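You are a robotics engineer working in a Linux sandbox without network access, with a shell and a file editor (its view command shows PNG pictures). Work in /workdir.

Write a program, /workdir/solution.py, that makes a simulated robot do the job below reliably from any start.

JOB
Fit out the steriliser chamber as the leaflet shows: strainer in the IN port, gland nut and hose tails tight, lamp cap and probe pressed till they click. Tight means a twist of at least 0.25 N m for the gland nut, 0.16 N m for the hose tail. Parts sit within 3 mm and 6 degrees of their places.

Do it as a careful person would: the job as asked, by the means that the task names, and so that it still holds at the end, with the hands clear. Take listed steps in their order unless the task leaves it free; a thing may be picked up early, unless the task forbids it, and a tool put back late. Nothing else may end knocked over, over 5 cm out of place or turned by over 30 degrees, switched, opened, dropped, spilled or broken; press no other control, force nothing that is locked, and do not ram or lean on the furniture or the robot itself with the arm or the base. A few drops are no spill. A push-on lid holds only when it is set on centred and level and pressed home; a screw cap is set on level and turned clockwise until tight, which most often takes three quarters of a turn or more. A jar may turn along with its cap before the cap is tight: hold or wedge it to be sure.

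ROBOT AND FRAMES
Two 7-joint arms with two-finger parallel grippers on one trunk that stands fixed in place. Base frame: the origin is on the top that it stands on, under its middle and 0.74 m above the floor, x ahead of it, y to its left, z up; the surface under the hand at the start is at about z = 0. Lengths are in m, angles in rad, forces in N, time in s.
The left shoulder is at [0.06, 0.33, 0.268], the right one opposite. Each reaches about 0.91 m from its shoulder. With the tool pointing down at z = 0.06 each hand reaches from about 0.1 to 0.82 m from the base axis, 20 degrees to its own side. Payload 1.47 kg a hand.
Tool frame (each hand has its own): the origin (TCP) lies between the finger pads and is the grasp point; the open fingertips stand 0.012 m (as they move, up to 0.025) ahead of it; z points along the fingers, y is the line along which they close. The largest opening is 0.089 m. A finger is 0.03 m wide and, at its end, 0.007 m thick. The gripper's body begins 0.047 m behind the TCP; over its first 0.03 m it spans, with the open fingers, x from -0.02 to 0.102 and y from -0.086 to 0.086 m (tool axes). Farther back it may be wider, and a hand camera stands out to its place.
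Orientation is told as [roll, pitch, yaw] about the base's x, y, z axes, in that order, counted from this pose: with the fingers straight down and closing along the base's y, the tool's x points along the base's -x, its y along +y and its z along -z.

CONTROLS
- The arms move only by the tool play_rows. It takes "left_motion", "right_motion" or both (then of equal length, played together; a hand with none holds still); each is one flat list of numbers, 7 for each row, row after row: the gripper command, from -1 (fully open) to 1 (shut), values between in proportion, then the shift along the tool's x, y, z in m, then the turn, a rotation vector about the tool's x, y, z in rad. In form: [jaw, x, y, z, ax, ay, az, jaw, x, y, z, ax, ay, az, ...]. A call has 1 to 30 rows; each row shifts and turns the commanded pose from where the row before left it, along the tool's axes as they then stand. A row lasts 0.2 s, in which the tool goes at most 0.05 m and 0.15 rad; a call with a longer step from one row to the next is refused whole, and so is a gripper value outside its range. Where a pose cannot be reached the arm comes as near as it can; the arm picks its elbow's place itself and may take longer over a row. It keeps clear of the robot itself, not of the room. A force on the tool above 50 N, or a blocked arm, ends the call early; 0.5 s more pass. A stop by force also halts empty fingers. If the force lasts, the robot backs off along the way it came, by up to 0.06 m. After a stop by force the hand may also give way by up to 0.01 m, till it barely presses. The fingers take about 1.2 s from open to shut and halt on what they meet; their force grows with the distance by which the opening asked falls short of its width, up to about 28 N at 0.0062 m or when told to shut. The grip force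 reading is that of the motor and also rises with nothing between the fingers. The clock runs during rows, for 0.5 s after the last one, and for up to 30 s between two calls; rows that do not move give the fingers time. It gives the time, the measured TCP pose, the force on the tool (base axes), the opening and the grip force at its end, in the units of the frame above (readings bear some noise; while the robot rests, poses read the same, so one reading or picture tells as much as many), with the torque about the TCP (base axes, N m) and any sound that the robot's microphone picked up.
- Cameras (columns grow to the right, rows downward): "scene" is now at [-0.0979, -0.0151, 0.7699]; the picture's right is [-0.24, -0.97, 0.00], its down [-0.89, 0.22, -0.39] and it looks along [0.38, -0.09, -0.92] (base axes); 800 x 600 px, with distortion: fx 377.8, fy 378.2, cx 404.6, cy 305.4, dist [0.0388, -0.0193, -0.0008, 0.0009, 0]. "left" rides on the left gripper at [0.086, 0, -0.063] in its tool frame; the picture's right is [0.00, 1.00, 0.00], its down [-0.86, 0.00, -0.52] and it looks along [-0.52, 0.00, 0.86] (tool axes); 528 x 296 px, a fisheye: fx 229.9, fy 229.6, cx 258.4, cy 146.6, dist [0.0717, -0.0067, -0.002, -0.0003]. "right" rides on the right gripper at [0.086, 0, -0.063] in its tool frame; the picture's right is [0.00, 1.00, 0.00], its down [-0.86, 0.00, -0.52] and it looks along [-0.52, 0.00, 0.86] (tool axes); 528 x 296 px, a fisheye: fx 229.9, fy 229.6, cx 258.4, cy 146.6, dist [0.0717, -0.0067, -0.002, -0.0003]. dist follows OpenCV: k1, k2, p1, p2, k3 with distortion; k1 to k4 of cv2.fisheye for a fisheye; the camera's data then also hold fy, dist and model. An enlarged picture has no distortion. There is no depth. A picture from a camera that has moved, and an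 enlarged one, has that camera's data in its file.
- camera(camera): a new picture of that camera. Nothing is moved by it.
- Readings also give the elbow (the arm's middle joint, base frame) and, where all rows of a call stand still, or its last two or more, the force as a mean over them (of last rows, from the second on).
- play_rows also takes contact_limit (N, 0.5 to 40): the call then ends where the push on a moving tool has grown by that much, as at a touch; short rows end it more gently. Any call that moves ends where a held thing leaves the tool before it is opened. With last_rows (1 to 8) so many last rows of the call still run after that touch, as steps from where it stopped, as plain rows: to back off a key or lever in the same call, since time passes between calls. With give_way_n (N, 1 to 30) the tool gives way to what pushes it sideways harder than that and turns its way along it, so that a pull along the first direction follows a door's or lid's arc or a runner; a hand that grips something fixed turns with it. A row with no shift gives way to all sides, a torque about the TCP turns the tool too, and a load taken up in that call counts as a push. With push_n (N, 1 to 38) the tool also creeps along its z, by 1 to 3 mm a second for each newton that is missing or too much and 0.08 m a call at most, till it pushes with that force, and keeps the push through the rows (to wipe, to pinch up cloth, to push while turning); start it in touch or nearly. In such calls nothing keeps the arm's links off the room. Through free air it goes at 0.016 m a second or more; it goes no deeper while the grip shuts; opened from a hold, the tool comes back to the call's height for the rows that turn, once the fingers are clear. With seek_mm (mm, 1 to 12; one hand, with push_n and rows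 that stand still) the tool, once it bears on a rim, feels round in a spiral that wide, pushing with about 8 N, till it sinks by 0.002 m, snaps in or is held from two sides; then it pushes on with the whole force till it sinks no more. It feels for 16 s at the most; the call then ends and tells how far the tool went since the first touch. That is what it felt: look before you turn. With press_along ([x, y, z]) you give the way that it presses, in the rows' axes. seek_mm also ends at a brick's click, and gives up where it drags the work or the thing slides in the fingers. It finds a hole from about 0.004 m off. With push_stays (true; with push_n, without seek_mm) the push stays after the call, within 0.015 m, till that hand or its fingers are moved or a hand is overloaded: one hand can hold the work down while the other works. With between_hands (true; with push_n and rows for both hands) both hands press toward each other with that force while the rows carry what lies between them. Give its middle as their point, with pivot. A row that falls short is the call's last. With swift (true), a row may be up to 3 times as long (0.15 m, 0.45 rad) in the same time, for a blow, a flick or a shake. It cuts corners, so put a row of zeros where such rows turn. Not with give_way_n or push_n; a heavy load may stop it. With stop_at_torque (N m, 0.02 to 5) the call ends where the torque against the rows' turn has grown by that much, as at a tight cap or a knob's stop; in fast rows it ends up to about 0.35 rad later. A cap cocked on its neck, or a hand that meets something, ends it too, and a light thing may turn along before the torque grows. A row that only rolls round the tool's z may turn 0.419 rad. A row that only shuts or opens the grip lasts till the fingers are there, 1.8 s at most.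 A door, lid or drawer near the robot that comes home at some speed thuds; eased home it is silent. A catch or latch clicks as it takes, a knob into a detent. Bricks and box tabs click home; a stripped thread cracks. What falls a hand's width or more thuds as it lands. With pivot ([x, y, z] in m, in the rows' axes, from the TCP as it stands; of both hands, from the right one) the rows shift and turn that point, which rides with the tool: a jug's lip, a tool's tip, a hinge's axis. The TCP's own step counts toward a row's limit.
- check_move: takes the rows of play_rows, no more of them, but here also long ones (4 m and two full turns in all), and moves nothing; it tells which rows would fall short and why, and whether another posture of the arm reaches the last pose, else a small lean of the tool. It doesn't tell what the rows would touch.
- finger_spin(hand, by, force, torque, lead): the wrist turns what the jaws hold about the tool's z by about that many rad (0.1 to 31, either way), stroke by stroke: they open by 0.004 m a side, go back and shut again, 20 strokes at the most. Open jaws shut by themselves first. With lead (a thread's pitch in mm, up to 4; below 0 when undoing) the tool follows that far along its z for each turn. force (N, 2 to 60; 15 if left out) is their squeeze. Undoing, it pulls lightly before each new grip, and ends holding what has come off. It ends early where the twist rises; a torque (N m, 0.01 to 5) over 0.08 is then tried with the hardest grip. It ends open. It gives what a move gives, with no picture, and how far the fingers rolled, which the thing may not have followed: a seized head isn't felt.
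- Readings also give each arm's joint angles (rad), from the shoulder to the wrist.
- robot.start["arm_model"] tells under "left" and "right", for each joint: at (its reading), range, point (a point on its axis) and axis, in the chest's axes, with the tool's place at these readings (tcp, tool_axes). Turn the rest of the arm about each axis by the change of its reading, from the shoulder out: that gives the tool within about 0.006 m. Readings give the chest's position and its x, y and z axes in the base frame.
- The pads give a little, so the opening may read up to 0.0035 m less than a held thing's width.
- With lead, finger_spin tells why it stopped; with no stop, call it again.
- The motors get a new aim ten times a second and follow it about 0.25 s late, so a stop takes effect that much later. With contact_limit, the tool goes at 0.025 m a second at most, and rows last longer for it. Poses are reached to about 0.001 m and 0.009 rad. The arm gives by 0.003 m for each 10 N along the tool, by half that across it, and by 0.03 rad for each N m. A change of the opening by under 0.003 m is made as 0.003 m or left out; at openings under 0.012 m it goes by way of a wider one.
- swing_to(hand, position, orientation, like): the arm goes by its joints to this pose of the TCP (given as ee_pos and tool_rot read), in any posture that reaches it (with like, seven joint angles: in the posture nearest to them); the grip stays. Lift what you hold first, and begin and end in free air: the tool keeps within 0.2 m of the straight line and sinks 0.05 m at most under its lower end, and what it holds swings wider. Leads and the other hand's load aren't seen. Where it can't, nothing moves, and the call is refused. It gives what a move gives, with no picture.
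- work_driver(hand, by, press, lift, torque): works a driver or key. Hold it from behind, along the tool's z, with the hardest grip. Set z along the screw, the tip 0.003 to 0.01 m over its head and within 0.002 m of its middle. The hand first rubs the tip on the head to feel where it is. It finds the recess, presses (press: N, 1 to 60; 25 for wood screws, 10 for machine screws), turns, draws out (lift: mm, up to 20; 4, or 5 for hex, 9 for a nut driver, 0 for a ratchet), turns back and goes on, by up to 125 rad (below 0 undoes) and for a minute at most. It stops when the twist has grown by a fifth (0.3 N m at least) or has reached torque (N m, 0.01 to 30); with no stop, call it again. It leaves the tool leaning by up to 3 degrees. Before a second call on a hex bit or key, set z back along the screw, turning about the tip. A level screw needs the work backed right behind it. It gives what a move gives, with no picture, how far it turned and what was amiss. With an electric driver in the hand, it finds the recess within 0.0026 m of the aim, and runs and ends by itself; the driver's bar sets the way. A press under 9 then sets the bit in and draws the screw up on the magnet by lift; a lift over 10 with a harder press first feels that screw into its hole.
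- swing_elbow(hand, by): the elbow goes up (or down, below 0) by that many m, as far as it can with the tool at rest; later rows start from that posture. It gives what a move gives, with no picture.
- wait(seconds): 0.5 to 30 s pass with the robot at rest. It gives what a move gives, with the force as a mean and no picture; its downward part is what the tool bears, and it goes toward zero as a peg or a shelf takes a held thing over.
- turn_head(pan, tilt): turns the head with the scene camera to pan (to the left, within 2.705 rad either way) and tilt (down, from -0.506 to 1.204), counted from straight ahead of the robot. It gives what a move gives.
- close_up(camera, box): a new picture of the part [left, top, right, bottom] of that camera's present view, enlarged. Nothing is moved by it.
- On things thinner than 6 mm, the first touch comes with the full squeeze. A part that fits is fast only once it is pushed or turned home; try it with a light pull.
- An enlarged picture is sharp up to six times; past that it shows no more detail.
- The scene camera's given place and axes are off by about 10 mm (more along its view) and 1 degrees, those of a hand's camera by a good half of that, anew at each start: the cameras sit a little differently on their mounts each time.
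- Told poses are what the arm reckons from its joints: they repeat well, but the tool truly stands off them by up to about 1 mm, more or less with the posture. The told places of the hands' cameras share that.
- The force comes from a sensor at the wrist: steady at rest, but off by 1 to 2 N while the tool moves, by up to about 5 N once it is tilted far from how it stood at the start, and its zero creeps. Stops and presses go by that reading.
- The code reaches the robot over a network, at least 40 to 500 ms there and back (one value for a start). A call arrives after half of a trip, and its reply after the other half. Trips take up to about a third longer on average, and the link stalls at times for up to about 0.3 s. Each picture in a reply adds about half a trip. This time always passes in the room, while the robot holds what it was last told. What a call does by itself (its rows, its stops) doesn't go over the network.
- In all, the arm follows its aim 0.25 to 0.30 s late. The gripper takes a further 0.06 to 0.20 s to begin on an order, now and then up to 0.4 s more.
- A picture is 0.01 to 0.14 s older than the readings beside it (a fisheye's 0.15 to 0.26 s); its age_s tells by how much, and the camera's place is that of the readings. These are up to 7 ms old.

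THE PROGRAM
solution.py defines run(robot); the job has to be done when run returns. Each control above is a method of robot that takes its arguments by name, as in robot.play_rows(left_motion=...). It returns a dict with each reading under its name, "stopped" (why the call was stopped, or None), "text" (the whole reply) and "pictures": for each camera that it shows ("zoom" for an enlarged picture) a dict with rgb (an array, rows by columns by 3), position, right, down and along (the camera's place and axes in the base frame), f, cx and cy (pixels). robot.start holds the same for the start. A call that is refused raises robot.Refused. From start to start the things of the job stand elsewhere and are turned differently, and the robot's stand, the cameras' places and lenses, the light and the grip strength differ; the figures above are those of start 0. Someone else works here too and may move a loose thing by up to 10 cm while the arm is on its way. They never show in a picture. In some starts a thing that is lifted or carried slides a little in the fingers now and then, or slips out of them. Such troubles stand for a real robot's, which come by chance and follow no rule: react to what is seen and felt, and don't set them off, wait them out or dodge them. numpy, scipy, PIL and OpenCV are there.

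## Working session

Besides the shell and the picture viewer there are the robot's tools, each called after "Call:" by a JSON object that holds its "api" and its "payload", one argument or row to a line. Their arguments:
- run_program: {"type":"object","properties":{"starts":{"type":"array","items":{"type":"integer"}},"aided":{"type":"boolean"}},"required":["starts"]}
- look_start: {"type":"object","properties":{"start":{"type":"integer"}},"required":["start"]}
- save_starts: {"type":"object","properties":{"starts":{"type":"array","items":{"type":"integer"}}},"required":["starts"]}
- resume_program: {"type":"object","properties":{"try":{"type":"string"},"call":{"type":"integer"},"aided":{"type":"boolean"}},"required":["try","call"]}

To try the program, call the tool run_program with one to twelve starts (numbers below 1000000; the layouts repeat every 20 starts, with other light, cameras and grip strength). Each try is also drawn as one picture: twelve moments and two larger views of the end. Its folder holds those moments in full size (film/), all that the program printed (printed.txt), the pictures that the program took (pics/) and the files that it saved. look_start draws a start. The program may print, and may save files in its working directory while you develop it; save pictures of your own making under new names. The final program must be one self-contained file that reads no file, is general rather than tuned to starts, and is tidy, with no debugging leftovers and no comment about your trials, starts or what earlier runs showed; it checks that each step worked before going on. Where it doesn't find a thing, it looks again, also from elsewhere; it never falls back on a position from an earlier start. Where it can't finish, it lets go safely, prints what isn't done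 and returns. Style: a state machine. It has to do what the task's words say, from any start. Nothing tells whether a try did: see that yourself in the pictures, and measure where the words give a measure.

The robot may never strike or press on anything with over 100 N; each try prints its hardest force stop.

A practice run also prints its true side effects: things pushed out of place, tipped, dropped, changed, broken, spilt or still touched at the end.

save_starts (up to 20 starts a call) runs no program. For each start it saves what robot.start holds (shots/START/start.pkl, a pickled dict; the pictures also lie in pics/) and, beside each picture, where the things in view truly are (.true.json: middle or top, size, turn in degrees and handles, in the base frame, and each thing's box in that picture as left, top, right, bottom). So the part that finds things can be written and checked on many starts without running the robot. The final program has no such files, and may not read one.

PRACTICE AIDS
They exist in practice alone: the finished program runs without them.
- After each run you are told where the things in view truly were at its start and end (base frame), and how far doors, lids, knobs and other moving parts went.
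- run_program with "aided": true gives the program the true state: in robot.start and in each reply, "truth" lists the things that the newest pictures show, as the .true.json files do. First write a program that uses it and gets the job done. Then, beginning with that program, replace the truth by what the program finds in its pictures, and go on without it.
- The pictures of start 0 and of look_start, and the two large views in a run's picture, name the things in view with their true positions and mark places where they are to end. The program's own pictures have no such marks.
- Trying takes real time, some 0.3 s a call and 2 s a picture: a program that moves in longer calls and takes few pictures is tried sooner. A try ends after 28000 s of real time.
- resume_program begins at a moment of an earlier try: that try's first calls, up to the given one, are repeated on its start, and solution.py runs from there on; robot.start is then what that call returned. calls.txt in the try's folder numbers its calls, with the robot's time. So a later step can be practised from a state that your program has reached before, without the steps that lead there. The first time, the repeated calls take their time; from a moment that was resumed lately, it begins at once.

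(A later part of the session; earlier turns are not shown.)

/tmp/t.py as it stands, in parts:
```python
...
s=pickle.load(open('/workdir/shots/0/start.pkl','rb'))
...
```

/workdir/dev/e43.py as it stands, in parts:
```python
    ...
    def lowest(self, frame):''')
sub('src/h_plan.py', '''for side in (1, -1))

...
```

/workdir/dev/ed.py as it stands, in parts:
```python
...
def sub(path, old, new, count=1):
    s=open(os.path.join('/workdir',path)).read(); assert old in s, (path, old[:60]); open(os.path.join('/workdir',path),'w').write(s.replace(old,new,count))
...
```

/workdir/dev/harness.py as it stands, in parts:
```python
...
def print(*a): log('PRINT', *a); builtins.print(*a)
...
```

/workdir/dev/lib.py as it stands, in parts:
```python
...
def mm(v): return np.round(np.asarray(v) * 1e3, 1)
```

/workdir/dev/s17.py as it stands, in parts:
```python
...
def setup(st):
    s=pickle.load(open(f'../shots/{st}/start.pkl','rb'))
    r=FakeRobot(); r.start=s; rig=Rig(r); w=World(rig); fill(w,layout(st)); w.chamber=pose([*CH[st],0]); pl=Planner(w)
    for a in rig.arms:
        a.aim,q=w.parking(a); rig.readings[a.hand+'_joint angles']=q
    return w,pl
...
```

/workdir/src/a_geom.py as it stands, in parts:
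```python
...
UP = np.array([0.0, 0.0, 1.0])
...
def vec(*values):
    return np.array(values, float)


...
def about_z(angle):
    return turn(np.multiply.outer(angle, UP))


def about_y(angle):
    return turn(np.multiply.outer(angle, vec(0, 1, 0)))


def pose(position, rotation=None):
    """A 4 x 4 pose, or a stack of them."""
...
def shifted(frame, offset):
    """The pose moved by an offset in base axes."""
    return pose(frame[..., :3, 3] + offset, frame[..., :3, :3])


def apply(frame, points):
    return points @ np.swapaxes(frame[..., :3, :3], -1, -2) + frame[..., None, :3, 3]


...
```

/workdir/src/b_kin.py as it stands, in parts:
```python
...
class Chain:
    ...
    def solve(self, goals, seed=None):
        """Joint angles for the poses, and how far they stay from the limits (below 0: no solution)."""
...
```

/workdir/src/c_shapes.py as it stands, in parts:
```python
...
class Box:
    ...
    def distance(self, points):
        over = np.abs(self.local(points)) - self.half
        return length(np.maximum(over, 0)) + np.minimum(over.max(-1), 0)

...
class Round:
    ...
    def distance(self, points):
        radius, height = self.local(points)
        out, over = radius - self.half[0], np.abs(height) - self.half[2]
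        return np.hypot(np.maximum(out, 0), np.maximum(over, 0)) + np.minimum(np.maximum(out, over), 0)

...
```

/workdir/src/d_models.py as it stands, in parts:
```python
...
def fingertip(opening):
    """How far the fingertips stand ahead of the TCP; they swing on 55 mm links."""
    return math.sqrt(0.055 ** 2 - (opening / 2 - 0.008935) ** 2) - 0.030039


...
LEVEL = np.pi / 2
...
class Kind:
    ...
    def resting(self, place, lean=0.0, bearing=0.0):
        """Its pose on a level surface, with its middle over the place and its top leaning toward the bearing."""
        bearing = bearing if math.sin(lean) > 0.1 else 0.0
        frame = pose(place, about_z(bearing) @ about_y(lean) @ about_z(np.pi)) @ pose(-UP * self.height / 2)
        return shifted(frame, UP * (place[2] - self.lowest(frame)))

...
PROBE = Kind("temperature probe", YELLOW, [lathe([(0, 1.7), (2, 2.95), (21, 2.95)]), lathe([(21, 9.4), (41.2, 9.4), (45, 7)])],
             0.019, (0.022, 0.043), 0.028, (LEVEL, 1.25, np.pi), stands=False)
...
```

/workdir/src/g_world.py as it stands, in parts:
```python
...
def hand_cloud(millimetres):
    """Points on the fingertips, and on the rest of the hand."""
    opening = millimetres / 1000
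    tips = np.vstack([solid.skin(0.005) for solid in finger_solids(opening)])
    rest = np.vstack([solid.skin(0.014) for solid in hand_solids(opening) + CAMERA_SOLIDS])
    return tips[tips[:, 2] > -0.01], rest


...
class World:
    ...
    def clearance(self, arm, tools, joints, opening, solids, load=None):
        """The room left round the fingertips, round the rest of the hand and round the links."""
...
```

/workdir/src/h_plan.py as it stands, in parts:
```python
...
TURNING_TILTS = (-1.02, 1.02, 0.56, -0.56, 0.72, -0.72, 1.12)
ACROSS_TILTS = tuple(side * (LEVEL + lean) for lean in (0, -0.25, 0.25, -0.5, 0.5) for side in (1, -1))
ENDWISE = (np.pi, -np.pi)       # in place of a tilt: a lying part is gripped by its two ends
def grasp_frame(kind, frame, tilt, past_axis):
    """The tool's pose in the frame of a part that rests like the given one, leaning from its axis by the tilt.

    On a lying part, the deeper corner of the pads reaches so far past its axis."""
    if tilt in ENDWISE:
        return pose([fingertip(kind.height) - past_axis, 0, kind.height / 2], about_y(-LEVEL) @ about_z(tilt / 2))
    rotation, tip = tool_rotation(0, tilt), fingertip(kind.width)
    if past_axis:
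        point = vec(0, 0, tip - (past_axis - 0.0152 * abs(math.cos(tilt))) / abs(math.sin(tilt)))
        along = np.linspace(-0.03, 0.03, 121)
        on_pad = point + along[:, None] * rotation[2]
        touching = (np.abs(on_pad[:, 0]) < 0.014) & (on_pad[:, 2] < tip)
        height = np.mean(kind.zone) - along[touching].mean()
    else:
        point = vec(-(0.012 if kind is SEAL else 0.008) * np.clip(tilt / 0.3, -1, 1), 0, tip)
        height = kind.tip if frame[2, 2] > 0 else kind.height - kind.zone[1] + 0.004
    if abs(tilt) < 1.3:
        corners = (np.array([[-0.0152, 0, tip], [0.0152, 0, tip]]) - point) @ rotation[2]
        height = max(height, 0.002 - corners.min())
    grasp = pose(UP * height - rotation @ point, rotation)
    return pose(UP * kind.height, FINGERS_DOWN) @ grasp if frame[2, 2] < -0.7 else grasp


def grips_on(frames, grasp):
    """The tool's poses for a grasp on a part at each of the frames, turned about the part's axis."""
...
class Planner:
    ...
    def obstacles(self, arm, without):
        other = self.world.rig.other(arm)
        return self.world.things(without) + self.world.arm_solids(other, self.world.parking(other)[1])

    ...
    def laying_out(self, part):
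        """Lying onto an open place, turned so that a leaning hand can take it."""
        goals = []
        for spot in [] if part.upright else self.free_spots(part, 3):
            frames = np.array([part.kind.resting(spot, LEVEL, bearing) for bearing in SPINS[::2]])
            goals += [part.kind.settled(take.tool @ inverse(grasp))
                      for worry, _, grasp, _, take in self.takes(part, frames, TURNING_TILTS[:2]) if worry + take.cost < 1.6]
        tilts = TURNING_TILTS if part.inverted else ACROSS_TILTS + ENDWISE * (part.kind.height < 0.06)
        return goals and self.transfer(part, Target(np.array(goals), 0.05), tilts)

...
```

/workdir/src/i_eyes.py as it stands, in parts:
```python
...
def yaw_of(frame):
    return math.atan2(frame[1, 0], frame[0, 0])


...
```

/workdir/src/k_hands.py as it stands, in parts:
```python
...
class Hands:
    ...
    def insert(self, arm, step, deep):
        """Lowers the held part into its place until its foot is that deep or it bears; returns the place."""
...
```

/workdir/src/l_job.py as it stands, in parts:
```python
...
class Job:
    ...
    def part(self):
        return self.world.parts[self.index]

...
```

```bash
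cd /workdir && cat dev/s18.py dev/s17.py dev/ed.py dev/t6.py; cat mk.sh st.sh lg.sh; cat dev/harness.py
```

```text
from s17 import *
w,pl=setup(19)
p=w.parts[-1]
for b in (-76,-90,-104):
    p.frame=PROBE.resting(vec(.438,-.182,0),LEVEL,math.radians(b))
    print(b,[(round(x,1),a.hand,round(o,3),round(t.cost,1),t.tool[:3,:3].round(1).tolist(),mm(t.tool[:3,3])) for x,a,g,o,t in pl.takes(p,p.frame[None],ENDWISE)],pl.hemmed_in(p))
    q=pl.plan(p); print(q and (q.cost,mm(q.put.tool[:3,3])))
from lib import *
CH=pickle.load(open('CH.pkl','rb'))
class FakeRobot: pass
def setup(st):
    s=pickle.load(open(f'../shots/{st}/start.pkl','rb'))
    r=FakeRobot(); r.start=s; rig=Rig(r); w=World(rig); fill(w,layout(st)); w.chamber=pose([*CH[st],0]); pl=Planner(w)
    for a in rig.arms:
        a.aim,q=w.parking(a); rig.readings[a.hand+'_joint angles']=q
    return w,pl
if __name__=='__main__':
    w,pl=setup(19)
    print(mm(w.chamber[:2,3]),w.leaflet is None, w.block is None)
    for p in w.parts: print(p.kind.name,mm(p.middle),np.degrees(attitude(p.frame)).round())
    p=w.parts[-1]
    for tilts in (TURNING_TILTS,ACROSS_TILTS):
        print([(round(x,1),a.hand,round(math.atan2(g[2,0],-g[2,2]),2),round(o,3),round(t.cost,1)) for x,a,g,o,t in pl.takes(p,p.frame[None],tilts)])
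import os
def sub(path, old, new, count=1):
    s=open(os.path.join('/workdir',path)).read(); assert old in s, (path, old[:60]); open(os.path.join('/workdir',path),'w').write(s.replace(old,new,count))
def between(path, a, b, new):
    s=open(os.path.join('/workdir',path)).read(); i=s.index(a); j=s.index(b,i) if b else len(s); open(os.path.join('/workdir',path),'w').write(s[:i]+new+s[j:])
from lib import *
CH=pickle.load(open('CH.pkl','rb'))
class FakeRobot: pass
for st in eval(sys.argv[1]):
    s=pickle.load(open(f'../shots/{st}/start.pkl','rb'))
    r=FakeRobot(); r.start=s; rig=Rig(r); w=World(rig); fill(w,layout(st)); w.chamber=pose([*CH[st],0]); pl=Planner(w); out=[]; t0=time.time()
    for a in rig.arms:
        a.aim,q=w.parking(a); rig.readings[a.hand+'_joint angles']=q
    early=[p for p in w.parts if p.frame is not None and p.kind not in(SLEEVE,LAMP) and pl.hemmed_in(p)]
    for step,part in [(None,p) for p in early]+list(zip(STEPS,w.parts)):
        txt=('' if step else 'EARLY ')+part.kind.name.split()[-1][:4]+':'
        for k in range(4):
            p=pl.plan(part,step)
            if not p: txt+='FAIL'; break
            txt+=f"{p.arm.hand[0]}{math.atan2(p.grasp[2,0],-p.grasp[2,2]):.1f}/{p.cost:.1f} "
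            part.frame=part.kind.settled(p.put.tool@inverse(p.grasp)); part.moves+=1
            if p.target.fits: part.frame=seat_of(step,w.chamber); break
            if not step: break
        out.append(txt)
    print(st,'|'.join(out),round(time.time()-t0),flush=True)
#!/bin/bash
cd /workdir; cat src/[a-y]_*.py dev/harness.py "$@" > solution.py; python3 -c "import ast;ast.parse(open('solution.py').read())" && wc -l solution.py
#!/bin/bash
# st.sh run [from-pattern] [grep] : terse state lines
cd /workdir
for r in runs/$1*; do echo "== $r"; sed -n "/${2:-.}/,\$p" $r/log.txt | grep -v "^  #" | grep "${3:-.}" | sed -e 's/array//g' -e 's/np.float64//g' -e 's/  */ /g' -e 's/, /,/g' -e 's/\[ /[/g' -e 's/ \]/]/g' | cut -c1-${W:-170} | head -${N:-200}; done
#!/bin/bash
# lg.sh run from-pattern [n]
sed -n "/$2/,\$p" /workdir/runs/$1/log.txt | grep -v "# pic\|check_move" | sed -e "s/\(left\|right\) joints allow a turn about the tool's z of: \[[^]]*\]//" -e 's/play_ //' -e "s/'contact_limit'/cl/" -e 's/array//g' -e 's/, /,/g' -e 's/  */ /g' | cut -c1-${4:-300} | head -${3:-60}


# ================================================================ DEV HARNESS
import os, sys, time, pickle, builtins, traceback, json as _json
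np.set_printoptions(precision=4, suppress=True, linewidth=200)
exec(open('/workdir/dev/truthw.py').read(), globals())
_log = open('log.txt', 'w'); _pics = open('pics.pkl', 'wb')
D = dict(n=0, pic=0, truth=[], tag='', t0=time.time())
def log(*a): builtins.print(*a, file=_log, flush=True)
def mm(v): return np.round(np.asarray(v) * 1e3, 1)
_call = Rig.call
def call(self, control, **k):
    if not D.get('began'): D['began'] = D['t0'] = time.time()
    if time.time() - D['t0'] > D.get('limit', 6000) and self.deadline < np.inf: self.deadline = 0
    if time.time() - D['t0'] > D.get('limit', 6000) + 400: raise SystemError('real time')
    try: r = _call(self, control, **k)
    except Exception as e:
        log('  #', D['n'], control, 'REFUSED', e); raise
    D['n'] += 1
    if 'heard' in r['text']: log('HEARD', repr(r.get('heard')), self.clicks)
    if r.get('truth') and control in ('camera', 'close_up'): D['truth'] = r['truth']
    h = k.get('hand') or ('left' if 'left_motion' in k else 'right' if 'right_motion' in k else None)
    extra = [l for l in r['text'].split('\n') if not l.startswith(('left_', 'right_', 'chest', 'head', 'time'))]
    extra = ' | '.join(extra).replace("; the commanded pose now lies on the row's line, as far along as the tool got", '').replace('the force on the tool changed by as much as was asked', 'TOUCH')
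    opts = {a: b for a, b in k.items() if not a.endswith('motion') and a not in ('hand', 'position', 'orientation', 'like')}
    if h and control != 'check_move':
        rows = np.reshape(k.get(h + '_motion', []), (-1, 7))
        log('  #', D['n'], r.get('time'), control[:5], h[0], (len(rows), mm(rows[:, 1:4].sum(0)).tolist(), rows[:, 4:].sum(0).round(2).tolist()) if len(rows) else '', opts or '',
            'p', mm(r[h + '_ee_pos']).tolist(), r[h + '_tool_rot'], 'F', r[h + '_contact_force'], 'T', r[h + '_wrist_torque'], 'w', r[h + '_grip_width'], r[h + '_finger_force'], extra)
    elif control not in ('wait', 'close_up', 'camera'): log('  #', D['n'], control, opts or '', extra[:200])
    if control in ('camera', 'close_up'):
        p = dict(next(iter(r['pictures'].values()))); p['jpg'] = cv2.imencode('.png', p.pop('rgb'))[1]
        arm = {a.hand: a for a in self.arms}.get(k['camera'])
        w = D.get('world')
        p.update(cam=k['camera'], tag=D['tag'] + ':' + '>'.join(f.name for f in traceback.extract_stack()[-6:-2] if f.name not in('look','picture','wrapped')), truth=r.get('truth'), n=D['n'],
                 state={a: b for a, b in self.readings.items() if a not in ('pictures', 'text', 'truth', 'arm_model')},
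                 correction=(arm or self).calibration.correction, white=(arm or self).calibration.white, chamber=arm and arm.chamber, hold=arm and arm.part and arm.hold, held=arm and arm.part and arm.part.kind.name,
                 parts=w and [(q.kind.name, q.frame, q.fitted) for q in w.parts], block=w and w.block)
        pickle.dump(p, _pics); _pics.flush(); log('  # pic', D['pic'], 'call', D['n'], p['tag']); D['pic'] += 1
    return r
Rig.call = call
def traced(cls, name, after=None):
    f = getattr(cls, name)
    def wrapped(*a, **k):
        t = time.process_time(); out = f(*a, **k)
        if after: after(out, *a, **k)
        return out
    setattr(cls, name, wrapped)
def true_of(part):
    c = [t for t in D['truth'] if t['name'] == part.kind.name]
    return min(c, key=lambda t: length(vec(*t['centre']) - part.middle)) if c else None
_rec = recognise
def recognise(*a):
    s = _rec(*a); D['last'] = s.score; return s
def tinfo(t): return t and (t['tilt'], t['foot_top_z'])
def _loc(out, eyes, arm, part, *a, **k):
    t = true_of(part)
    log('LOCATE', part.kind.name, out, round(D['last'], 2), mm(part.middle), 'err', t and mm(part.middle - t['centre']), tinfo(t), np.degrees(attitude(part.frame)).round())
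traced(Eyes, 'locate', _loc)
traced(Eyes, 'calibrate', lambda out, eyes, arm: log('CAL', arm.hand, round(out, 2), mm(arm.calibration.correction[:3, 3]), rotvec_of(arm.calibration.correction[:3, :3]), mm(arm.chamber[:3, 3]), round(yaw_of(arm.chamber), 4), arm.calibration.white.round(2)))
def _meas(out, eyes, arm, step):
    f = arm.tool @ arm.hold; t = true_of(Part(arm.part.kind, f))
    log('MEASURE', step.kind.name, round(D['share'], 2), 'mouth-nom', mm(out - apply(arm.chamber, vec(*step.place, step.entry)[None])[0]), 'foot-mouth', mm(f[:3, 3] - out), 'axis', f[:2, 2].round(3),
        'est-true', t and (mm(Part(arm.part.kind, f).middle - t['centre']), t['tilt']))
traced(Eyes, 'measure', _meas)
def _insp(out, eyes, arm, step):
    t = true_of(Part(step.kind, seat_of(step, arm.chamber)))
    log('INSPECT', step.kind.name, round(D['share'], 2), round(D['tint'], 2), out is not None and (mm((out - seat_of(step, arm.chamber))[:3, 3]), np.degrees(attitude(out)).round()), 'true', t and (t['centre'], round(1e3 * (t['centre'][2] - step.kind.height / 2 - step.home), 1), t['tilt']))
traced(Eyes, 'inspect', _insp)
traced(Hands, 'screw', lambda *a: log('SCREWED', a[3].name, np.round(D['turned'], 2)))
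for _n in ('click_home', 'nudge_down'): traced(Hands, _n, lambda *a: log('PRESSED', a[0], a[3].name, mm(D['pressed'][0]), D['pressed'][1]))
traced(Hands, 'ease_on', lambda *a: log('EASED', mm(D['pressed'][0])))
traced(Hands, 'insert', lambda out, h, arm, step, deep: log('INSERTED', step.name, mm((arm.tool @ arm.hold)[:3, 3] - out * [1, 1, 0])))
traced(Planner, 'plan', lambda p, planner, part, step=None: log('PLAN', part.kind.name, *((p.arm.hand, 'tilt', round(math.atan2(p.grasp[2, 0], -p.grasp[2, 2]), 2), 'cost', round(p.cost, 1), 'fits', p.target.fits, 'take', mm(p.take.tool[:3, 3]), 'put', mm(p.put.tool[:3, 3])) if p else ['NONE'])))
_assign = Scout.assign
def assign(sightings, parts):
    c = _assign(sightings, parts); D['chosen'] = c
    log('ASSIGN', ' '.join(f"{p.kind.name.split()[-1]}:" + (f"{c[p].score:.2f}@{c[p].middle[0]*1e3:.0f},{c[p].middle[1]*1e3:.0f}" if p in c else '--') for p in parts)); return c
Scout.assign = staticmethod(assign)
traced(Scout, 'find_boxes', lambda o, s, v: log('BOXES', s.world.block is not None and (mm(s.world.block[:2, 3]), round(math.degrees(yaw_of(s.world.block)))), [mm(b.frame[:2, 3]) for b in s.world.scenery], 'leaflet', mm(s.world.leaflet[:2, 3]), 'chamber', mm(s.world.chamber[:2, 3])))
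def print(*a): log('PRINT', *a); builtins.print(*a)
def _state(name):
    f = getattr(Job, name)
    def wrapped(job):
        D['world'] = job.world; D['job'] = job; D['tag'] = name if job.index is None else job.part.kind.name.split()[-1]
        if name in ('choose', 'check', 'screw', 'press', 'insert', 'find_parts', 'take'): checkpoint(job, name)
        log('STATE', name, D['tag'], 'call', D['n'], 'time', job.rig.readings.get('time'), 'real', round(time.time() - D['t0']))
        return f(job)
    setattr(Job, name, wrapped)
for _s in State:
    if _s is not State.DONE: _state(_s.name.lower())
class _P(pickle.Pickler):
    def persistent_id(s, o):
        if o is D['job'].rig.robot: return 'robot'
        if isinstance(o, Kind): return 'k' + o.name
        if isinstance(o, type) and globals().get(o.__name__) is o: return 'c' + o.__name__
class _U(pickle.Unpickler):
    def persistent_load(s, i): return s.robot if i == 'robot' else KINDS[i[1:]] if i[0] == 'k' else globals()[i[1:]]
def checkpoint(job, name):
    rig = job.rig; keep = rig.readings, rig.overview, [a.lens for a in rig.arms]
    small = lambda p: p and {**p, 'rgb': np.broadcast_to(np.uint8(0), p['rgb'].shape).shape}
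    rig.readings = {k: v for k, v in rig.readings.items() if k not in ('pictures', 'truth')}; rig.overview = small(rig.overview)
    for a in rig.arms: a.lens = small(a.lens)
    with open(f'cp_{D["n"]}_{name}.pkl', 'wb') as f: _P(f).dump(job)
    rig.readings, rig.overview = keep[:2]
    for a, l in zip(rig.arms, keep[2]): a.lens = l
def restore(robot, path):
    u = _U(open(path, 'rb')); u.robot = robot; job = u.load(); D['n'] = int(path.split('cp_')[1].split('_')[0])
    for p in [job.rig.overview] + [a.lens for a in job.rig.arms]: p['rgb'] = np.zeros(p['rgb'], np.uint8)
    job.rig.__dict__.setdefault('deadline', 3000.); job.rig.settled = False; D['job'] = job; D['world'] = job.world
    return job
```

```bash
cd /workdir && python3 - <<'E'
import sys; sys.path.insert(0,'dev')
from ed import *
sub('src/h_plan.py',"        tilts = TURNING_TILTS if part.inverted else ACROSS_TILTS + ENDWISE * (part.kind.height < 0.06)\n","        tilts = TURNING_TILTS if part.inverted else ACROSS_TILTS + (ENDWISE if part.kind.height < 0.06 else ())\n")
E
./mk.sh dev/none.py; cat dev/lib.py | head -40
cat > dev/s19.py <<'E'
from s17 import *
w,pl=setup(19)
p=w.parts[-1]
print(mm(w.chamber[:3,3]))
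for q in w.parts: print(q.kind.name, mm(q.middle))
for b in (-76,-90,-104):
    p.frame=PROBE.resting(vec(.438,-.182,0),LEVEL,math.radians(b))
    for arm in w.rig.arms:
      for tilt in ENDWISE:
        for past in (0.0074,0.0055):
          g=grasp_frame(PROBE,p.frame,tilt,past); tools=grips_on(p.frame[None],g); op=0.053
          low,margin=arm.chain.solve(tools)
          solids=pl.obstacles(arm,p)
          tips,rest,links=w.clearance(arm,tools,low,op,solids)
          print(b,arm.hand,round(tilt),past,margin.round(2),mm(tips),mm(rest),mm(links),mm(tools[0,:3,3]),tools[0,:3,2].round(2),tools[0,:3,0].round(2))
E
cd dev && python3 s19.py
```

```text
2386 solution.py
import glob,sys,os,pickle,time
_src=''.join(open(f).read() for f in sorted(glob.glob('/workdir/src/[a-y]_*.py')))
exec(compile(_src,'SRC','exec'),globals())
sys.path.insert(0,'/workdir/dev')
from mont import mont
D={}
np.set_printoptions(precision=4,suppress=True,linewidth=200)
def overlay(view,items,k=1.0,crop=None,gamma=1.0,spacing=0.0015):
    im=(255*(view.rgb/255.)**gamma).astype(np.uint8); o=np.zeros(2)
    if crop is not None:
        c=[int(max(0,x)) for x in crop]; im=im[c[1]:c[3],c[0]:c[2]]; o=np.array(c[:2])
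    im=cv2.resize(im,None,fx=k,fy=k,interpolation=cv2.INTER_CUBIC)
    for n,(solids,frame) in enumerate(items):
        ol=Outline(view,solids,inverse(view.frame)@frame,spacing)
        for u in (ol.pixels-o+0.5)*k-0.5: cv2.circle(im,(int(u[0]*16),int(u[1]*16)),10,[(255,0,255),(0,255,0),(255,255,0)][n%3],-1,cv2.LINE_AA,4)
    return im
def rpy2R(r): return Rotation.from_euler('xyz',r).as_matrix()@FINGERS_DOWN
def sharp(view,solids,frame,spacing=0.001):
    ol=Outline(view,solids,inverse(view.frame)@frame,spacing)
    if len(ol.points)<2: return 0,0
    t=sample(view.tensor(),ol.pixels[None])[0]; al=(t[:,1:]*ol.doubled).sum(1)
    return (np.maximum(t[:,0]+al,0)**0.25*np.clip(al/(t[:,0]+1),0,1)).sum(),len(t)
def scan(build,D,keys,sight,span=1.5,step=0.25,verbose=True):
    # sight: list of (view, frame); build(D)-> solids
    for k in keys:
        base=build(D); mod=build({**D,k:D[k]+0.3})
        sig=lambda s: np.r_[s.frame.ravel(),s.half,*( [s.outside.ravel(),s.bore.ravel()] if isinstance(s,Round) else [])]
        idx=[i for i,(a,b) in enumerate(zip(base,mod)) if np.abs(sig(a)-sig(b)).max()>1e-7]
        vals=D[k]+np.arange(-span,span+1e-6,step); sc=[]
        for v in vals:
            S=build({**D,k:v}); tot=n=0
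            for view,F in sight:
                old=view.blockers; view.blockers=old+placed([s for i,s in enumerate(S) if i not in idx],F)
                a,b=sharp(view,[S[i] for i in idx],F); tot+=a; n+=b; view.blockers=old
            sc.append(tot/max(n,1))
        sc=np.array(sc); i=sc.argmax(); best=vals[i]
        if 0<i<len(sc)-1: best+=step*0.5*(sc[i-1]-sc[i+1])/(sc[i-1]-2*sc[i]+sc[i+1])
        if verbose: print(k,round(D[k],2),'->',round(best,2),'contrast',round(sc.max()/np.median(sc),3),flush=True)
        D[k]=round(float(best),2)
    return D
[ 370. -170.    0.]
quartz sleeve [343. 123.  56.]
sleeve seal [227. -46.   4.]
gland nut [ 186. -535.   11.]
purple lamp [331.  69.  65.]
lamp cap [ 317.  -477.    15.5]
inlet strainer [ 252. -111.   16.]
hose tail [ 151. -119.   16.]
hose tail [ 266. -190.   16.]
temperature probe [ 438.  -182.     9.4]
-76 left 3 0.0074 [1.09 0.88 1.3 ] [   -3.4 -1000.  -1000. ] [-7.7 -0.8 -3.6] [30.  30.  17.7] [ 438.  -182.    25.3] [-0. -0. -1.] [-0.97 -0.24  0.  ]
-76 left 3 0.0055 [1.09 0.88 1.3 ] [-3.7 -0.9 -2.5] [-5.8  0.4 -2.2] [30.  30.  19.4] [ 438.  -182.    27.2] [-0. -0. -1.] [-0.97 -0.24  0.  ]
-76 left -3 0.0074 [1.25 1.15 1.3 ] [   -3.4 -1000.  -1000. ] [ 2.3 -1.5 -3.6] [30.  30.  17.7] [ 438.  -182.    25.3] [-0. -0. -1.] [ 0.97  0.24 -0.  ]
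-76 left -3 0.0055 [1.25 1.15 1.3 ] [-3.7 -0.9 -2.5] [ 4.2 -0.9 -4.9] [30.  30.  19.4] [ 438.  -182.    27.2] [-0. -0. -1.] [ 0.97  0.24 -0.  ]
-76 right 3 0.0074 [ 0.04 -0.    0.33] [   -3.4 -1000.  -1000. ] [-7.7 -0.8 -3.6] [30.  30.  17.7] [ 438.  -182.    25.3] [-0. -0. -1.] [-0.97 -0.24  0.  ]
-76 right 3 0.0055 [ 0.04 -0.    0.32] [-3.7 -0.9 -2.5] [-5.8  0.4 -2.2] [30.  30.  19.4] [ 438.  -182.    27.2] [-0. -0. -1.] [-0.97 -0.24  0.  ]
-76 right -3 0.0074 [0.67 0.93 0.47] [   -3.4 -1000.  -1000. ] [ 2.3 -1.5 -3.6] [30.  30.  17.7] [ 438.  -182.    25.3] [-0. -0. -1.] [ 0.97  0.24 -0.  ]
-76 right -3 0.0055 [0.67 0.93 0.46] [-3.7 -0.9 -2.5] [ 4.2 -0.9 -4.9] [30.  30.  19.4] [ 438.  -182.    27.2] [-0. -0. -1.] [ 0.97  0.24 -0.  ]
-90 left 3 0.0074 [0.85 0.69 1.17] [    2.8 -1000.  -1000. ] [-7.7 -1.1 -2.5] [30.  30.  16.2] [ 438.  -182.    25.3] [-0. -0. -1.] [-1. -0.  0.]
-90 left 3 0.0055 [0.85 0.69 1.16] [2.8 2.3 3. ] [-5.8 -0.7 -2. ] [30. 30. 18.] [ 438.  -182.    27.2] [-0. -0. -1.] [-1. -0.  0.]
-90 left -3 0.0074 [1.25 1.1  1.33] [    2.8 -1000.  -1000. ] [ 2.3 -1.1 -3.1] [30.  30.  16.2] [ 438.  -182.    25.3] [-0. -0. -1.] [ 1. -0. -0.]
-90 left -3 0.0055 [1.25 1.1  1.34] [2.8 2.3 3. ] [ 4.2 -1.6 -4.9] [30.  30.  17.9] [ 438.  -182.    27.2] [-0. -0. -1.] [ 1. -0. -0.]
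-90 right 3 0.0074 [0.29 0.16 0.51] [    2.8 -1000.  -1000. ] [-7.7 -1.1 -2.5] [30.  30.  16.2] [ 438.  -182.    25.3] [-0. -0. -1.] [-1. -0.  0.]
-90 right 3 0.0055 [0.29 0.16 0.5 ] [2.8 2.3 3. ] [-5.8 -0.7 -2. ] [30.  30.  17.9] [ 438.  -182.    27.2] [-0. -0. -1.] [-1. -0.  0.]
-90 right -3 0.0074 [0.67 0.91 0.51] [    2.8 -1000.  -1000. ] [ 2.3 -1.1 -3.1] [30.  30.  16.2] [ 438.  -182.    25.3] [-0. -0. -1.] [ 1. -0. -0.]
-90 right -3 0.0055 [0.67 0.92 0.5 ] [2.8 2.3 3. ] [ 4.2 -1.6 -4.9] [30.  30.  17.9] [ 438.  -182.    27.2] [-0. -0. -1.] [ 1. -0. -0.]
-104 left 3 0.0074 [0.6  0.49 0.89] [   -3.4 -1000.  -1000. ] [-7.7 -0.8 -3.3] [30. 30. 16.] [ 438.  -182.    25.3] [-0. -0. -1.] [-0.97  0.24  0.  ]
-104 left 3 0.0055 [0.6  0.49 0.89] [-3.7 -0.9 -2.5] [-5.8 -0.1 -2.8] [30.  30.  17.7] [ 438.  -182.    27.2] [-0. -0. -1.] [-0.97  0.24  0.  ]
-104 left -3 0.0074 [1.25 1.05 1.36] [   -3.4 -1000.  -1000. ] [ 2.3 -1.9 -2.9] [30. 30. 16.] [ 438.  -182.    25.3] [-0. -0. -1.] [ 0.97 -0.24 -0.  ]
-104 left -3 0.0055 [1.25 1.05 1.36] [-3.7 -0.9 -2.5] [ 4.2 -1.5 -3.4] [30.  30.  17.7] [ 438.  -182.    27.2] [-0. -0. -1.] [ 0.97 -0.24 -0.  ]
-104 right 3 0.0074 [0.53 0.32 0.54] [   -3.4 -1000.  -1000. ] [-7.7 -0.8 -3.3] [30. 30. 16.] [ 438.  -182.    25.3] [-0. -0. -1.] [-0.97  0.24  0.  ]
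-104 right 3 0.0055 [0.53 0.32 0.54] [-3.7 -0.9 -2.5] [-5.8 -0.1 -2.8] [30.  30.  17.7] [ 438.  -182.    27.2] [-0. -0. -1.] [-0.97  0.24  0.  ]
-104 right -3 0.0074 [0.67 0.89 0.54] [   -3.4 -1000.  -1000. ] [ 2.3 -1.9 -2.9] [30. 30. 16.] [ 438.  -182.    25.3] [-0. -0. -1.] [ 0.97 -0.24 -0.  ]
-104 right -3 0.0055 [0.67 0.89 0.54] [-3.7 -0.9 -2.5] [ 4.2 -1.5 -3.4] [30.  30.  17.7] [ 438.  -182.    27.2] [-0. -0. -1.] [ 0.97 -0.24 -0.  ]
```

```bash
cd /workdir && python3 - <<'E'
import sys; sys.path.insert(0,'dev')
from ed import *
sub('src/h_plan.py',"""        return pose([fingertip(kind.height) - past_axis, 0, kind.height / 2], about_y(-LEVEL) @ about_z(tilt / 2))
""","""        across = pose(UP * kind.height / 2, about_y(-LEVEL) @ about_z(tilt / 2))
        return across @ pose([0.007, 0, past_axis - fingertip(kind.height)])
""")
E
./mk.sh dev/none.py; cd dev; python3 s18.py; python3 t6.py "range(10,20)" & python3 t6.py "range(0,10)"; wait
```

```text
2387 solution.py
-76 [] True
None
-90 [] True
None
-104 [] True
None
10 EARLY seal:r0.3/3.2 |slee:l0.0/1.4 |seal:r0.0/1.3 |nut:r-0.5/1.8 l0.0/1.4 |lamp:l0.0/1.1 |cap:r-0.5/1.2 r0.0/2.0 |stra:l0.0/1.8 |tail:l1.0/2.8 l0.0/1.9 |tail:l1.0/1.7 l0.0/1.3 |prob:r1.6/1.5 l-1.0/1.9  44
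0 slee:l-0.2/1.7 |seal:r0.0/1.2 |nut:r-0.5/1.2 r0.0/1.8 |lamp:l0.0/1.1 |cap:r0.0/2.0 |stra:l-0.5/1.3 r0.0/2.1 |tail:r1.0/2.5 r0.0/2.0 |tail:l1.3/2.2 l1.0/2.1 r0.0/1.6 |prob:l-1.6/1.2 r-1.0/2.3  57
11 slee:l-0.3/2.0 |seal:r-0.6/3.3 r0.0/1.7 |nut:r0.3/2.5 r0.0/1.1 |lamp:r0.0/1.3 |cap:r0.0/1.0 |stra:l0.0/2.1 |tail:l1.3/2.4 l1.0/1.8 l0.0/1.9 |tail:l1.8/3.1 r1.0/1.8 r0.0/1.1 |prob:r-1.0/2.1  43
1 EARLY tail:l2.4/3.3 |slee:l0.0/1.6 |seal:l0.0/1.3 |nut:r0.0/1.1 |lamp:l0.0/1.0 |cap:r0.0/1.2 |stra:r0.0/2.1 |tail:l1.0/1.7 l0.0/2.1 |tail:r-1.8/1.5 r1.0/1.9 r0.0/1.3 |prob:r-1.0/2.4  51
12 slee:l0.0/1.7 |seal:r-0.5/1.7 r0.0/1.7 |nut:r0.0/1.0 |lamp:l0.0/1.2 |cap:r0.0/2.2 |stra:r0.0/2.1 |tail:r1.0/1.5 r0.0/1.7 |tail:r-0.6/3.4 r0.0/1.6 |prob:l1.0/2.1  37
2 slee:l-0.2/1.8 |seal:l0.0/2.6 |nut:l0.0/1.5 |lamp:l-0.2/1.3 |cap:l0.2/2.6 r0.0/1.1 |stra:r0.0/2.1 |tail:r-0.6/3.1 r0.0/2.3 |tail:r1.0/1.8 r0.0/1.3 |prob:l-1.8/2.2 r-1.0/2.2  48
13 slee:r0.0/1.9 |seal:r0.0/1.3 |nut:r0.0/1.9 |lamp:r0.0/1.3 |cap:r0.0/1.8 |stra:r0.0/2.5 |tail:r1.3/1.2 r1.3/1.2 r1.1/3.5 l0.0/1.8 |tail:r1.6/1.5 r1.0/1.7 r0.0/1.0 |prob:l1.0/2.0  55
3 slee:l0.0/1.6 |seal:r0.0/1.3 |nut:l0.0/1.4 |lamp:l0.0/1.1 |cap:r0.0/1.5 |stra:r0.0/2.1 |tail:r1.0/2.2 r0.0/1.6 |tail:r1.0/1.9 r0.0/1.0 |prob:l1.0/1.9  24
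4 EARLY tail:r2.4/3.5 |slee:l0.0/1.7 |seal:l0.0/1.4 |nut:r-0.5/1.1 r0.0/1.7 |lamp:l0.0/1.2 |cap:r-0.5/1.6 r0.0/1.8 |stra:r0.0/2.1 |tail:r1.0/2.0 r0.0/1.7 |tail:r1.0/2.1 r0.0/1.6 |prob:r-0.7/1.9  49
14 slee:l-0.2/1.7 |seal:r-0.5/1.6 r0.0/1.7 |nut:l0.0/1.3 |lamp:l0.0/1.1 |cap:r0.0/1.2 |stra:l-0.6/1.4 l0.0/2.5 |tail:r1.6/1.9 r1.0/2.0 l0.0/2.3 |tail:r1.6/3.2 r1.0/1.8 r0.0/1.0 |prob:r-1.6/1.4 r-1.0/2.0  74
5 slee:l-0.3/2.2 |seal:r0.0/1.0 |nut:r0.0/1.5 |lamp:r0.0/1.2 |cap:r0.0/2.1 |stra:r0.0/1.9 |tail:r1.0/3.4 r0.0/1.9 |tail:r1.0/2.4 r0.0/1.9 |prob:l1.0/2.4  30
6 slee:l0.0/1.6 |seal:r-0.5/1.3 r0.0/1.5 |nut:r-0.5/1.3 r0.0/1.8 |lamp:l0.0/1.1 |cap:r-0.6/2.4 r0.0/1.8 |stra:l0.0/2.4 |tail:l1.0/1.9 l0.0/2.1 |tail:r1.0/2.3 r0.0/1.0 |prob:r-1.0/2.1  28
15 slee:l0.0/1.6 |seal:r0.0/2.5 |nut:r-0.5/1.7 r0.0/1.8 |lamp:l0.0/1.1 |cap:r0.0/1.4 |stra:l0.0/1.9 |tail:r2.4/2.2 r1.0/1.4 r0.0/1.7 |tail:r1.0/1.8 r0.0/1.1 |prob:l-1.6/1.4 l-1.0/2.1  42
16 slee:l-0.2/1.6 |seal:l0.0/1.8 |nut:r-0.5/1.9 l0.0/1.7 |lamp:l-0.3/1.3 |cap:r0.0/1.3 |stra:l0.0/1.8 |tail:l1.0/2.3 l0.0/1.8 |tail:l1.0/3.0 r0.0/1.4 |prob:r1.1/2.5  27
7 slee:l-0.3/2.3 |seal:r-0.5/2.3 r0.0/1.6 |nut:r0.0/1.1 |lamp:l-0.3/1.5 |cap:r-0.6/2.1 r0.0/1.8 |stra:l0.0/1.9 |tail:r-1.8/1.8 r1.0/1.6 r0.0/1.6 |tail:l1.8/2.1 r1.0/1.9 r0.0/1.0 |prob:l1.0/1.8  43
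8 slee:l0.0/1.7 |seal:r-0.5/2.5 r0.0/1.6 |nut:r-0.5/2.0 r0.0/1.6 |lamp:l0.0/1.2 |cap:r0.0/1.0 |stra:l0.0/2.3 |tail:r1.0/1.6 r0.0/1.7 |tail:r1.0/1.5 r0.0/1.1 |prob:r-1.0/2.0  21
17 slee:l0.0/1.7 |seal:r0.0/1.0 |nut:r0.0/1.5 |lamp:r0.0/1.2 |cap:r-0.6/2.4 r0.0/1.6 |stra:l0.0/2.0 |tail:r-2.1/2.4 r1.0/1.6 r0.0/1.5 |tail:r1.0/1.8 r0.0/1.4 |prob:l1.0/1.7  29
18 slee:l-0.2/1.6 |seal:r0.0/1.4 |nut:r0.0/1.1 |lamp:l-0.2/1.2 |cap:l0.0/1.5 |stra:l0.0/2.8 |tail:l1.0/2.0 r0.0/1.7 |tail:l-0.6/2.3 r0.0/1.1 |prob:l-0.6/2.8  23
9 slee:r0.0/1.7 |seal:r0.0/1.1 |nut:r0.0/1.0 |lamp:r0.0/1.2 |cap:r0.0/1.1 |stra:r0.0/2.0 |tail:r1.0/2.6 r0.0/1.6 |tail:r-2.1/1.9 r1.6/1.1 r1.1/3.5 r0.0/1.0 |prob:l1.3/2.8 l1.0/1.9  38
19 EARLY prob:FAIL|slee:r0.0/1.8 |seal:r0.0/1.1 |nut:r0.0/1.9 |lamp:r0.0/1.2 |cap:r0.0/1.3 |stra:r0.0/2.2 |tail:l-0.6/1.8 r0.0/1.7 |tail:l1.0/2.9 r0.0/0.9 |prob:FAIL 43
```

```bash
cd /workdir && cat > dev/s19.py <<'E'
from s17 import *
w,pl=setup(19)
p=w.parts[-1]
print(mm(w.leaflet[:3,3]),yaw_of(w.leaflet))
for b in (-76,-90):
    p.frame=PROBE.resting(vec(.438,-.182,0),LEVEL,math.radians(b))
    arm=w.rig.arms[1]
    for tilt in ENDWISE:
        for past in (0.0074,0.0055):
          g=grasp_frame(PROBE,p.frame,tilt,past); tools=grips_on(p.frame[None],g); op=0.053
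          for share in (0,.4,1):
            ways = UP * 0.015 - 0.06 * tools[:, :3, 2]
            T=shifted(tools,ways*share)
            low,margin=arm.chain.solve(T)
            solids=pl.obstacles(arm,p)
            tips,rest,links=w.clearance(arm,T,low,op,solids)
            cl=apply(T[0],hand_cloud(53)[1]); d=[s.distance(cl).min() for s in solids]; i=np.argmin(d)
            print(b,round(tilt),past,share,margin.round(2),mm(tips),mm(rest),mm(links),mm(T[0,:3,3]),T[0,:3,0].round(2),mm(solids[i].frame[:3,3]),mm(hand_cloud(53)[1][solids[i].distance(cl).argmin()]))
E
cd dev && python3 s19.py
```

```text
Traceback (most recent call last):
  File "/workdir/dev/s19.py", line 4, in <module>
    print(mm(w.leaflet[:3,3]),yaw_of(w.leaflet))
             ~~~~~~~~~^^^^^^
TypeError: 'NoneType' object is not subscriptable
```

```bash
cd /workdir && sed -i '/^print(mm(w.leaflet/d' dev/s19.py && cd dev && python3 s19.py; grep -n "def fill" -A28 truthw.py
```

```text
-76 3 0.0074 0 [ 0.04 -0.    0.37] [   -4.2    -2.1 -1000. ] [-2.7 -2.1 -8.5] [30.  30.  15.1] [ 431.2 -183.7   25.3] [-0.97 -0.24  0.  ] [ 370. -170.   53.] [ 74.  15. -60.]
-76 3 0.0074 0.4 [0.04 0.   0.22] [16.  21.1  4.8] [11.7 27.2 -2.3] [30. 30. 30.] [ 431.2 -183.7   55.3] [-0.97 -0.24  0.  ] [ 370. -170.   99.] [ 74.  15. -60.]
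-76 3 0.0074 1 [0.04 0.   0.15] [16.  30.  -1.6] [26.6 30.   3.4] [30. 30. 30.] [ 431.2 -183.7  100.3] [-0.97 -0.24  0.  ] [ 370. -170.   99.] [ 15.   29.5 -14.9]
-76 3 0.0055 0 [ 0.04 -0.    0.35] [   -3.7    -0.2 -1000. ] [-2.7 -0.2 -8.9] [30.  30.  16.8] [ 431.2 -183.7   27.2] [-0.97 -0.24  0.  ] [ 370. -170.   53.] [ 74.  15. -60.]
-76 3 0.0055 0.4 [0.04 0.   0.21] [16.  21.6  4.3] [13.4 29.  -2.8] [30. 30. 30.] [ 431.2 -183.7   57.2] [-0.97 -0.24  0.  ] [ 370. -170.   99.] [ 74.  15. -60.]
-76 3 0.0055 1 [0.04 0.   0.15] [16.  30.  -0.9] [27.4 30.   4.4] [30. 30. 30.] [ 431.2 -183.7  102.2] [-0.97 -0.24  0.  ] [ 370. -170.   99.] [ 15.   29.5 -14.9]
-76 -3 0.0074 0 [0.7  0.95 0.49] [    1.9 -1000.      2.4] [ 0.6 -1.9 -1.9] [30.  30.  20.7] [ 444.8 -180.3   25.3] [ 0.97  0.24 -0.  ] [ 588.  -265.7  131.5] [110.  15. -60.]
-76 -3 0.0074 0.4 [0.7  0.98 0.46] [24.5 26.7 18.4] [15.5 -1.6  3.6] [30. 30. 30.] [ 444.8 -180.3   55.3] [ 0.97  0.24 -0.  ] [ 588.  -265.7  131.5] [110.  15. -60.]
-76 -3 0.0074 1 [0.73 1.05 0.45] [30. 30. 12.] [30.  -1.7 17.3] [30. 30. 30.] [ 444.8 -180.3  100.3] [ 0.97  0.24 -0.  ] [ 370. -170.   53.] [-15.  -29.5 -14.9]
-76 -3 0.0055 0 [0.7  0.95 0.49] [    1.9 -1000.      2. ] [ 1.5 -1.8 -3.7] [30.  30.  22.4] [ 444.8 -180.3   27.2] [ 0.97  0.24 -0.  ] [ 588.  -265.7  131.5] [110.  15. -60.]
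-76 -3 0.0055 0.4 [0.71 0.99 0.46] [26.4 28.5 17.9] [16.4 -1.7  5. ] [30. 30. 30.] [ 444.8 -180.3   57.2] [ 0.97  0.24 -0.  ] [ 588.  -265.7  131.5] [110.  15. -60.]
-76 -3 0.0055 1 [0.73 1.05 0.44] [30.  30.  11.8] [30.  -1.8 17.5] [30. 30. 30.] [ 444.8 -180.3  102.2] [ 0.97  0.24 -0.  ] [ 370. -170.   53.] [-15.  -29.5 -14.9]
-90 3 0.0074 0 [0.29 0.16 0.49] [   -3.4    -0.8 -1000. ] [-7.7 -2.1 -5.3] [30.  30.  13.6] [ 431.  -182.    25.3] [-1. -0.  0.] [ 370. -170.   53.] [ 74.  15. -60.]
-90 3 0.0074 0.4 [0.29 0.17 0.45] [23.7 28.6 13.4] [10.3 27.2 -0.6] [30. 30. 30.] [ 431.  -182.    55.3] [-1. -0.  0.] [ 370. -170.   99.] [ 74.  15. -60.]
-90 3 0.0074 1 [0.29 0.18 0.43] [23.7 30.   7.1] [30.  30.  13.5] [30. 30. 30.] [ 431.  -182.   100.3] [-1. -0.  0.] [ 370. -170.   53.] [ 15.   29.5 -14.9]
-90 3 0.0055 0 [0.29 0.16 0.49] [   -3.7     0.8 -1000. ] [-5.8 -0.2 -4.1] [30.  30.  15.4] [ 431.  -182.    27.2] [-1. -0.  0.] [ 370. -170.   53.] [ 74.   5. -60.]
-90 3 0.0055 0.4 [0.29 0.17 0.45] [23.7 29.1 13. ] [12.2 29.   1.2] [30. 30. 30.] [ 431.  -182.    57.2] [-1. -0.  0.] [ 370. -170.   99.] [ 74.   5. -60.]
-90 3 0.0055 1 [0.29 0.18 0.43] [23.7 30.   7.3] [30.  30.  13.5] [30. 30. 30.] [ 431.  -182.   102.2] [-1. -0.  0.] [ 370. -170.   53.] [ 15.   29.5 -14.9]
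-90 -3 0.0074 0 [0.7  0.94 0.52] [    9.8 -1000.      9.3] [ 0.7 -2.  -1.8] [30.  30.  19.4] [ 445.  -182.    25.3] [ 1. -0. -0.] [ 588.  -265.7  131.5] [110. -15. -60.]
-90 -3 0.0074 0.4 [0.7  0.97 0.49] [26.3 29.6 22.5] [15.6 -1.2  7.6] [30. 30. 30.] [ 445.  -182.    55.3] [ 1. -0. -0.] [ 588.  -265.7  131.5] [110. -15. -60.]
-90 -3 0.0074 1 [0.73 1.03 0.47] [30.  30.  19.7] [30.  -1.6 24.1] [30. 30. 30.] [ 445.  -182.   100.3] [ 1. -0. -0.] [ 588.  -265.7  131.5] [110. -15. -60.]
-90 -3 0.0055 0 [0.7  0.94 0.52] [    9.8 -1000.      9.5] [ 1.6 -1.4 -3.7] [30. 30. 21.] [ 445.  -182.    27.2] [ 1. -0. -0.] [ 588.  -265.7  131.5] [110. -15. -60.]
-90 -3 0.0055 0.4 [0.7  0.97 0.48] [28.  30.  24.2] [16.5 -1.3  8.1] [30. 30. 30.] [ 445.  -182.    57.2] [ 1. -0. -0.] [ 588.  -265.7  131.5] [110. -15. -60.]
-90 -3 0.0055 1 [0.73 1.03 0.47] [30.  30.  19.7] [30.  -1.1 25.2] [30. 30. 30.] [ 445.  -182.   102.2] [ 1. -0. -0.] [ 588.  -265.7  131.5] [110. -15. -60.]
17:def fill(world,T):
18-    free=list(world.parts)
19-    for t in T:
20-        n=t['name']; c=t['centre']; yaw=math.radians(t['yaw'])
21-        if n in KINDS:
22-            p=[p for p in free if p.kind.name==n][0]; free.remove(p); p.frame=truth_frame(t)
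23-        elif n=='leaflet': world.scenery+=placed(LEAFLET,standing([c[0],c[1],yaw+np.pi/2]))
24-        elif n=='lamp block': world.block=standing([c[0],c[1],yaw])
25-        elif n=='parts box': world.scenery+=placed([box((-75, 75), (-65, 65), (0, 115))],standing([c[0],c[1],yaw]))
26-        else: world.scenery+=[lathe([(0,35),(28,35)],at=(c[0]*1e3,c[1]*1e3))]
```

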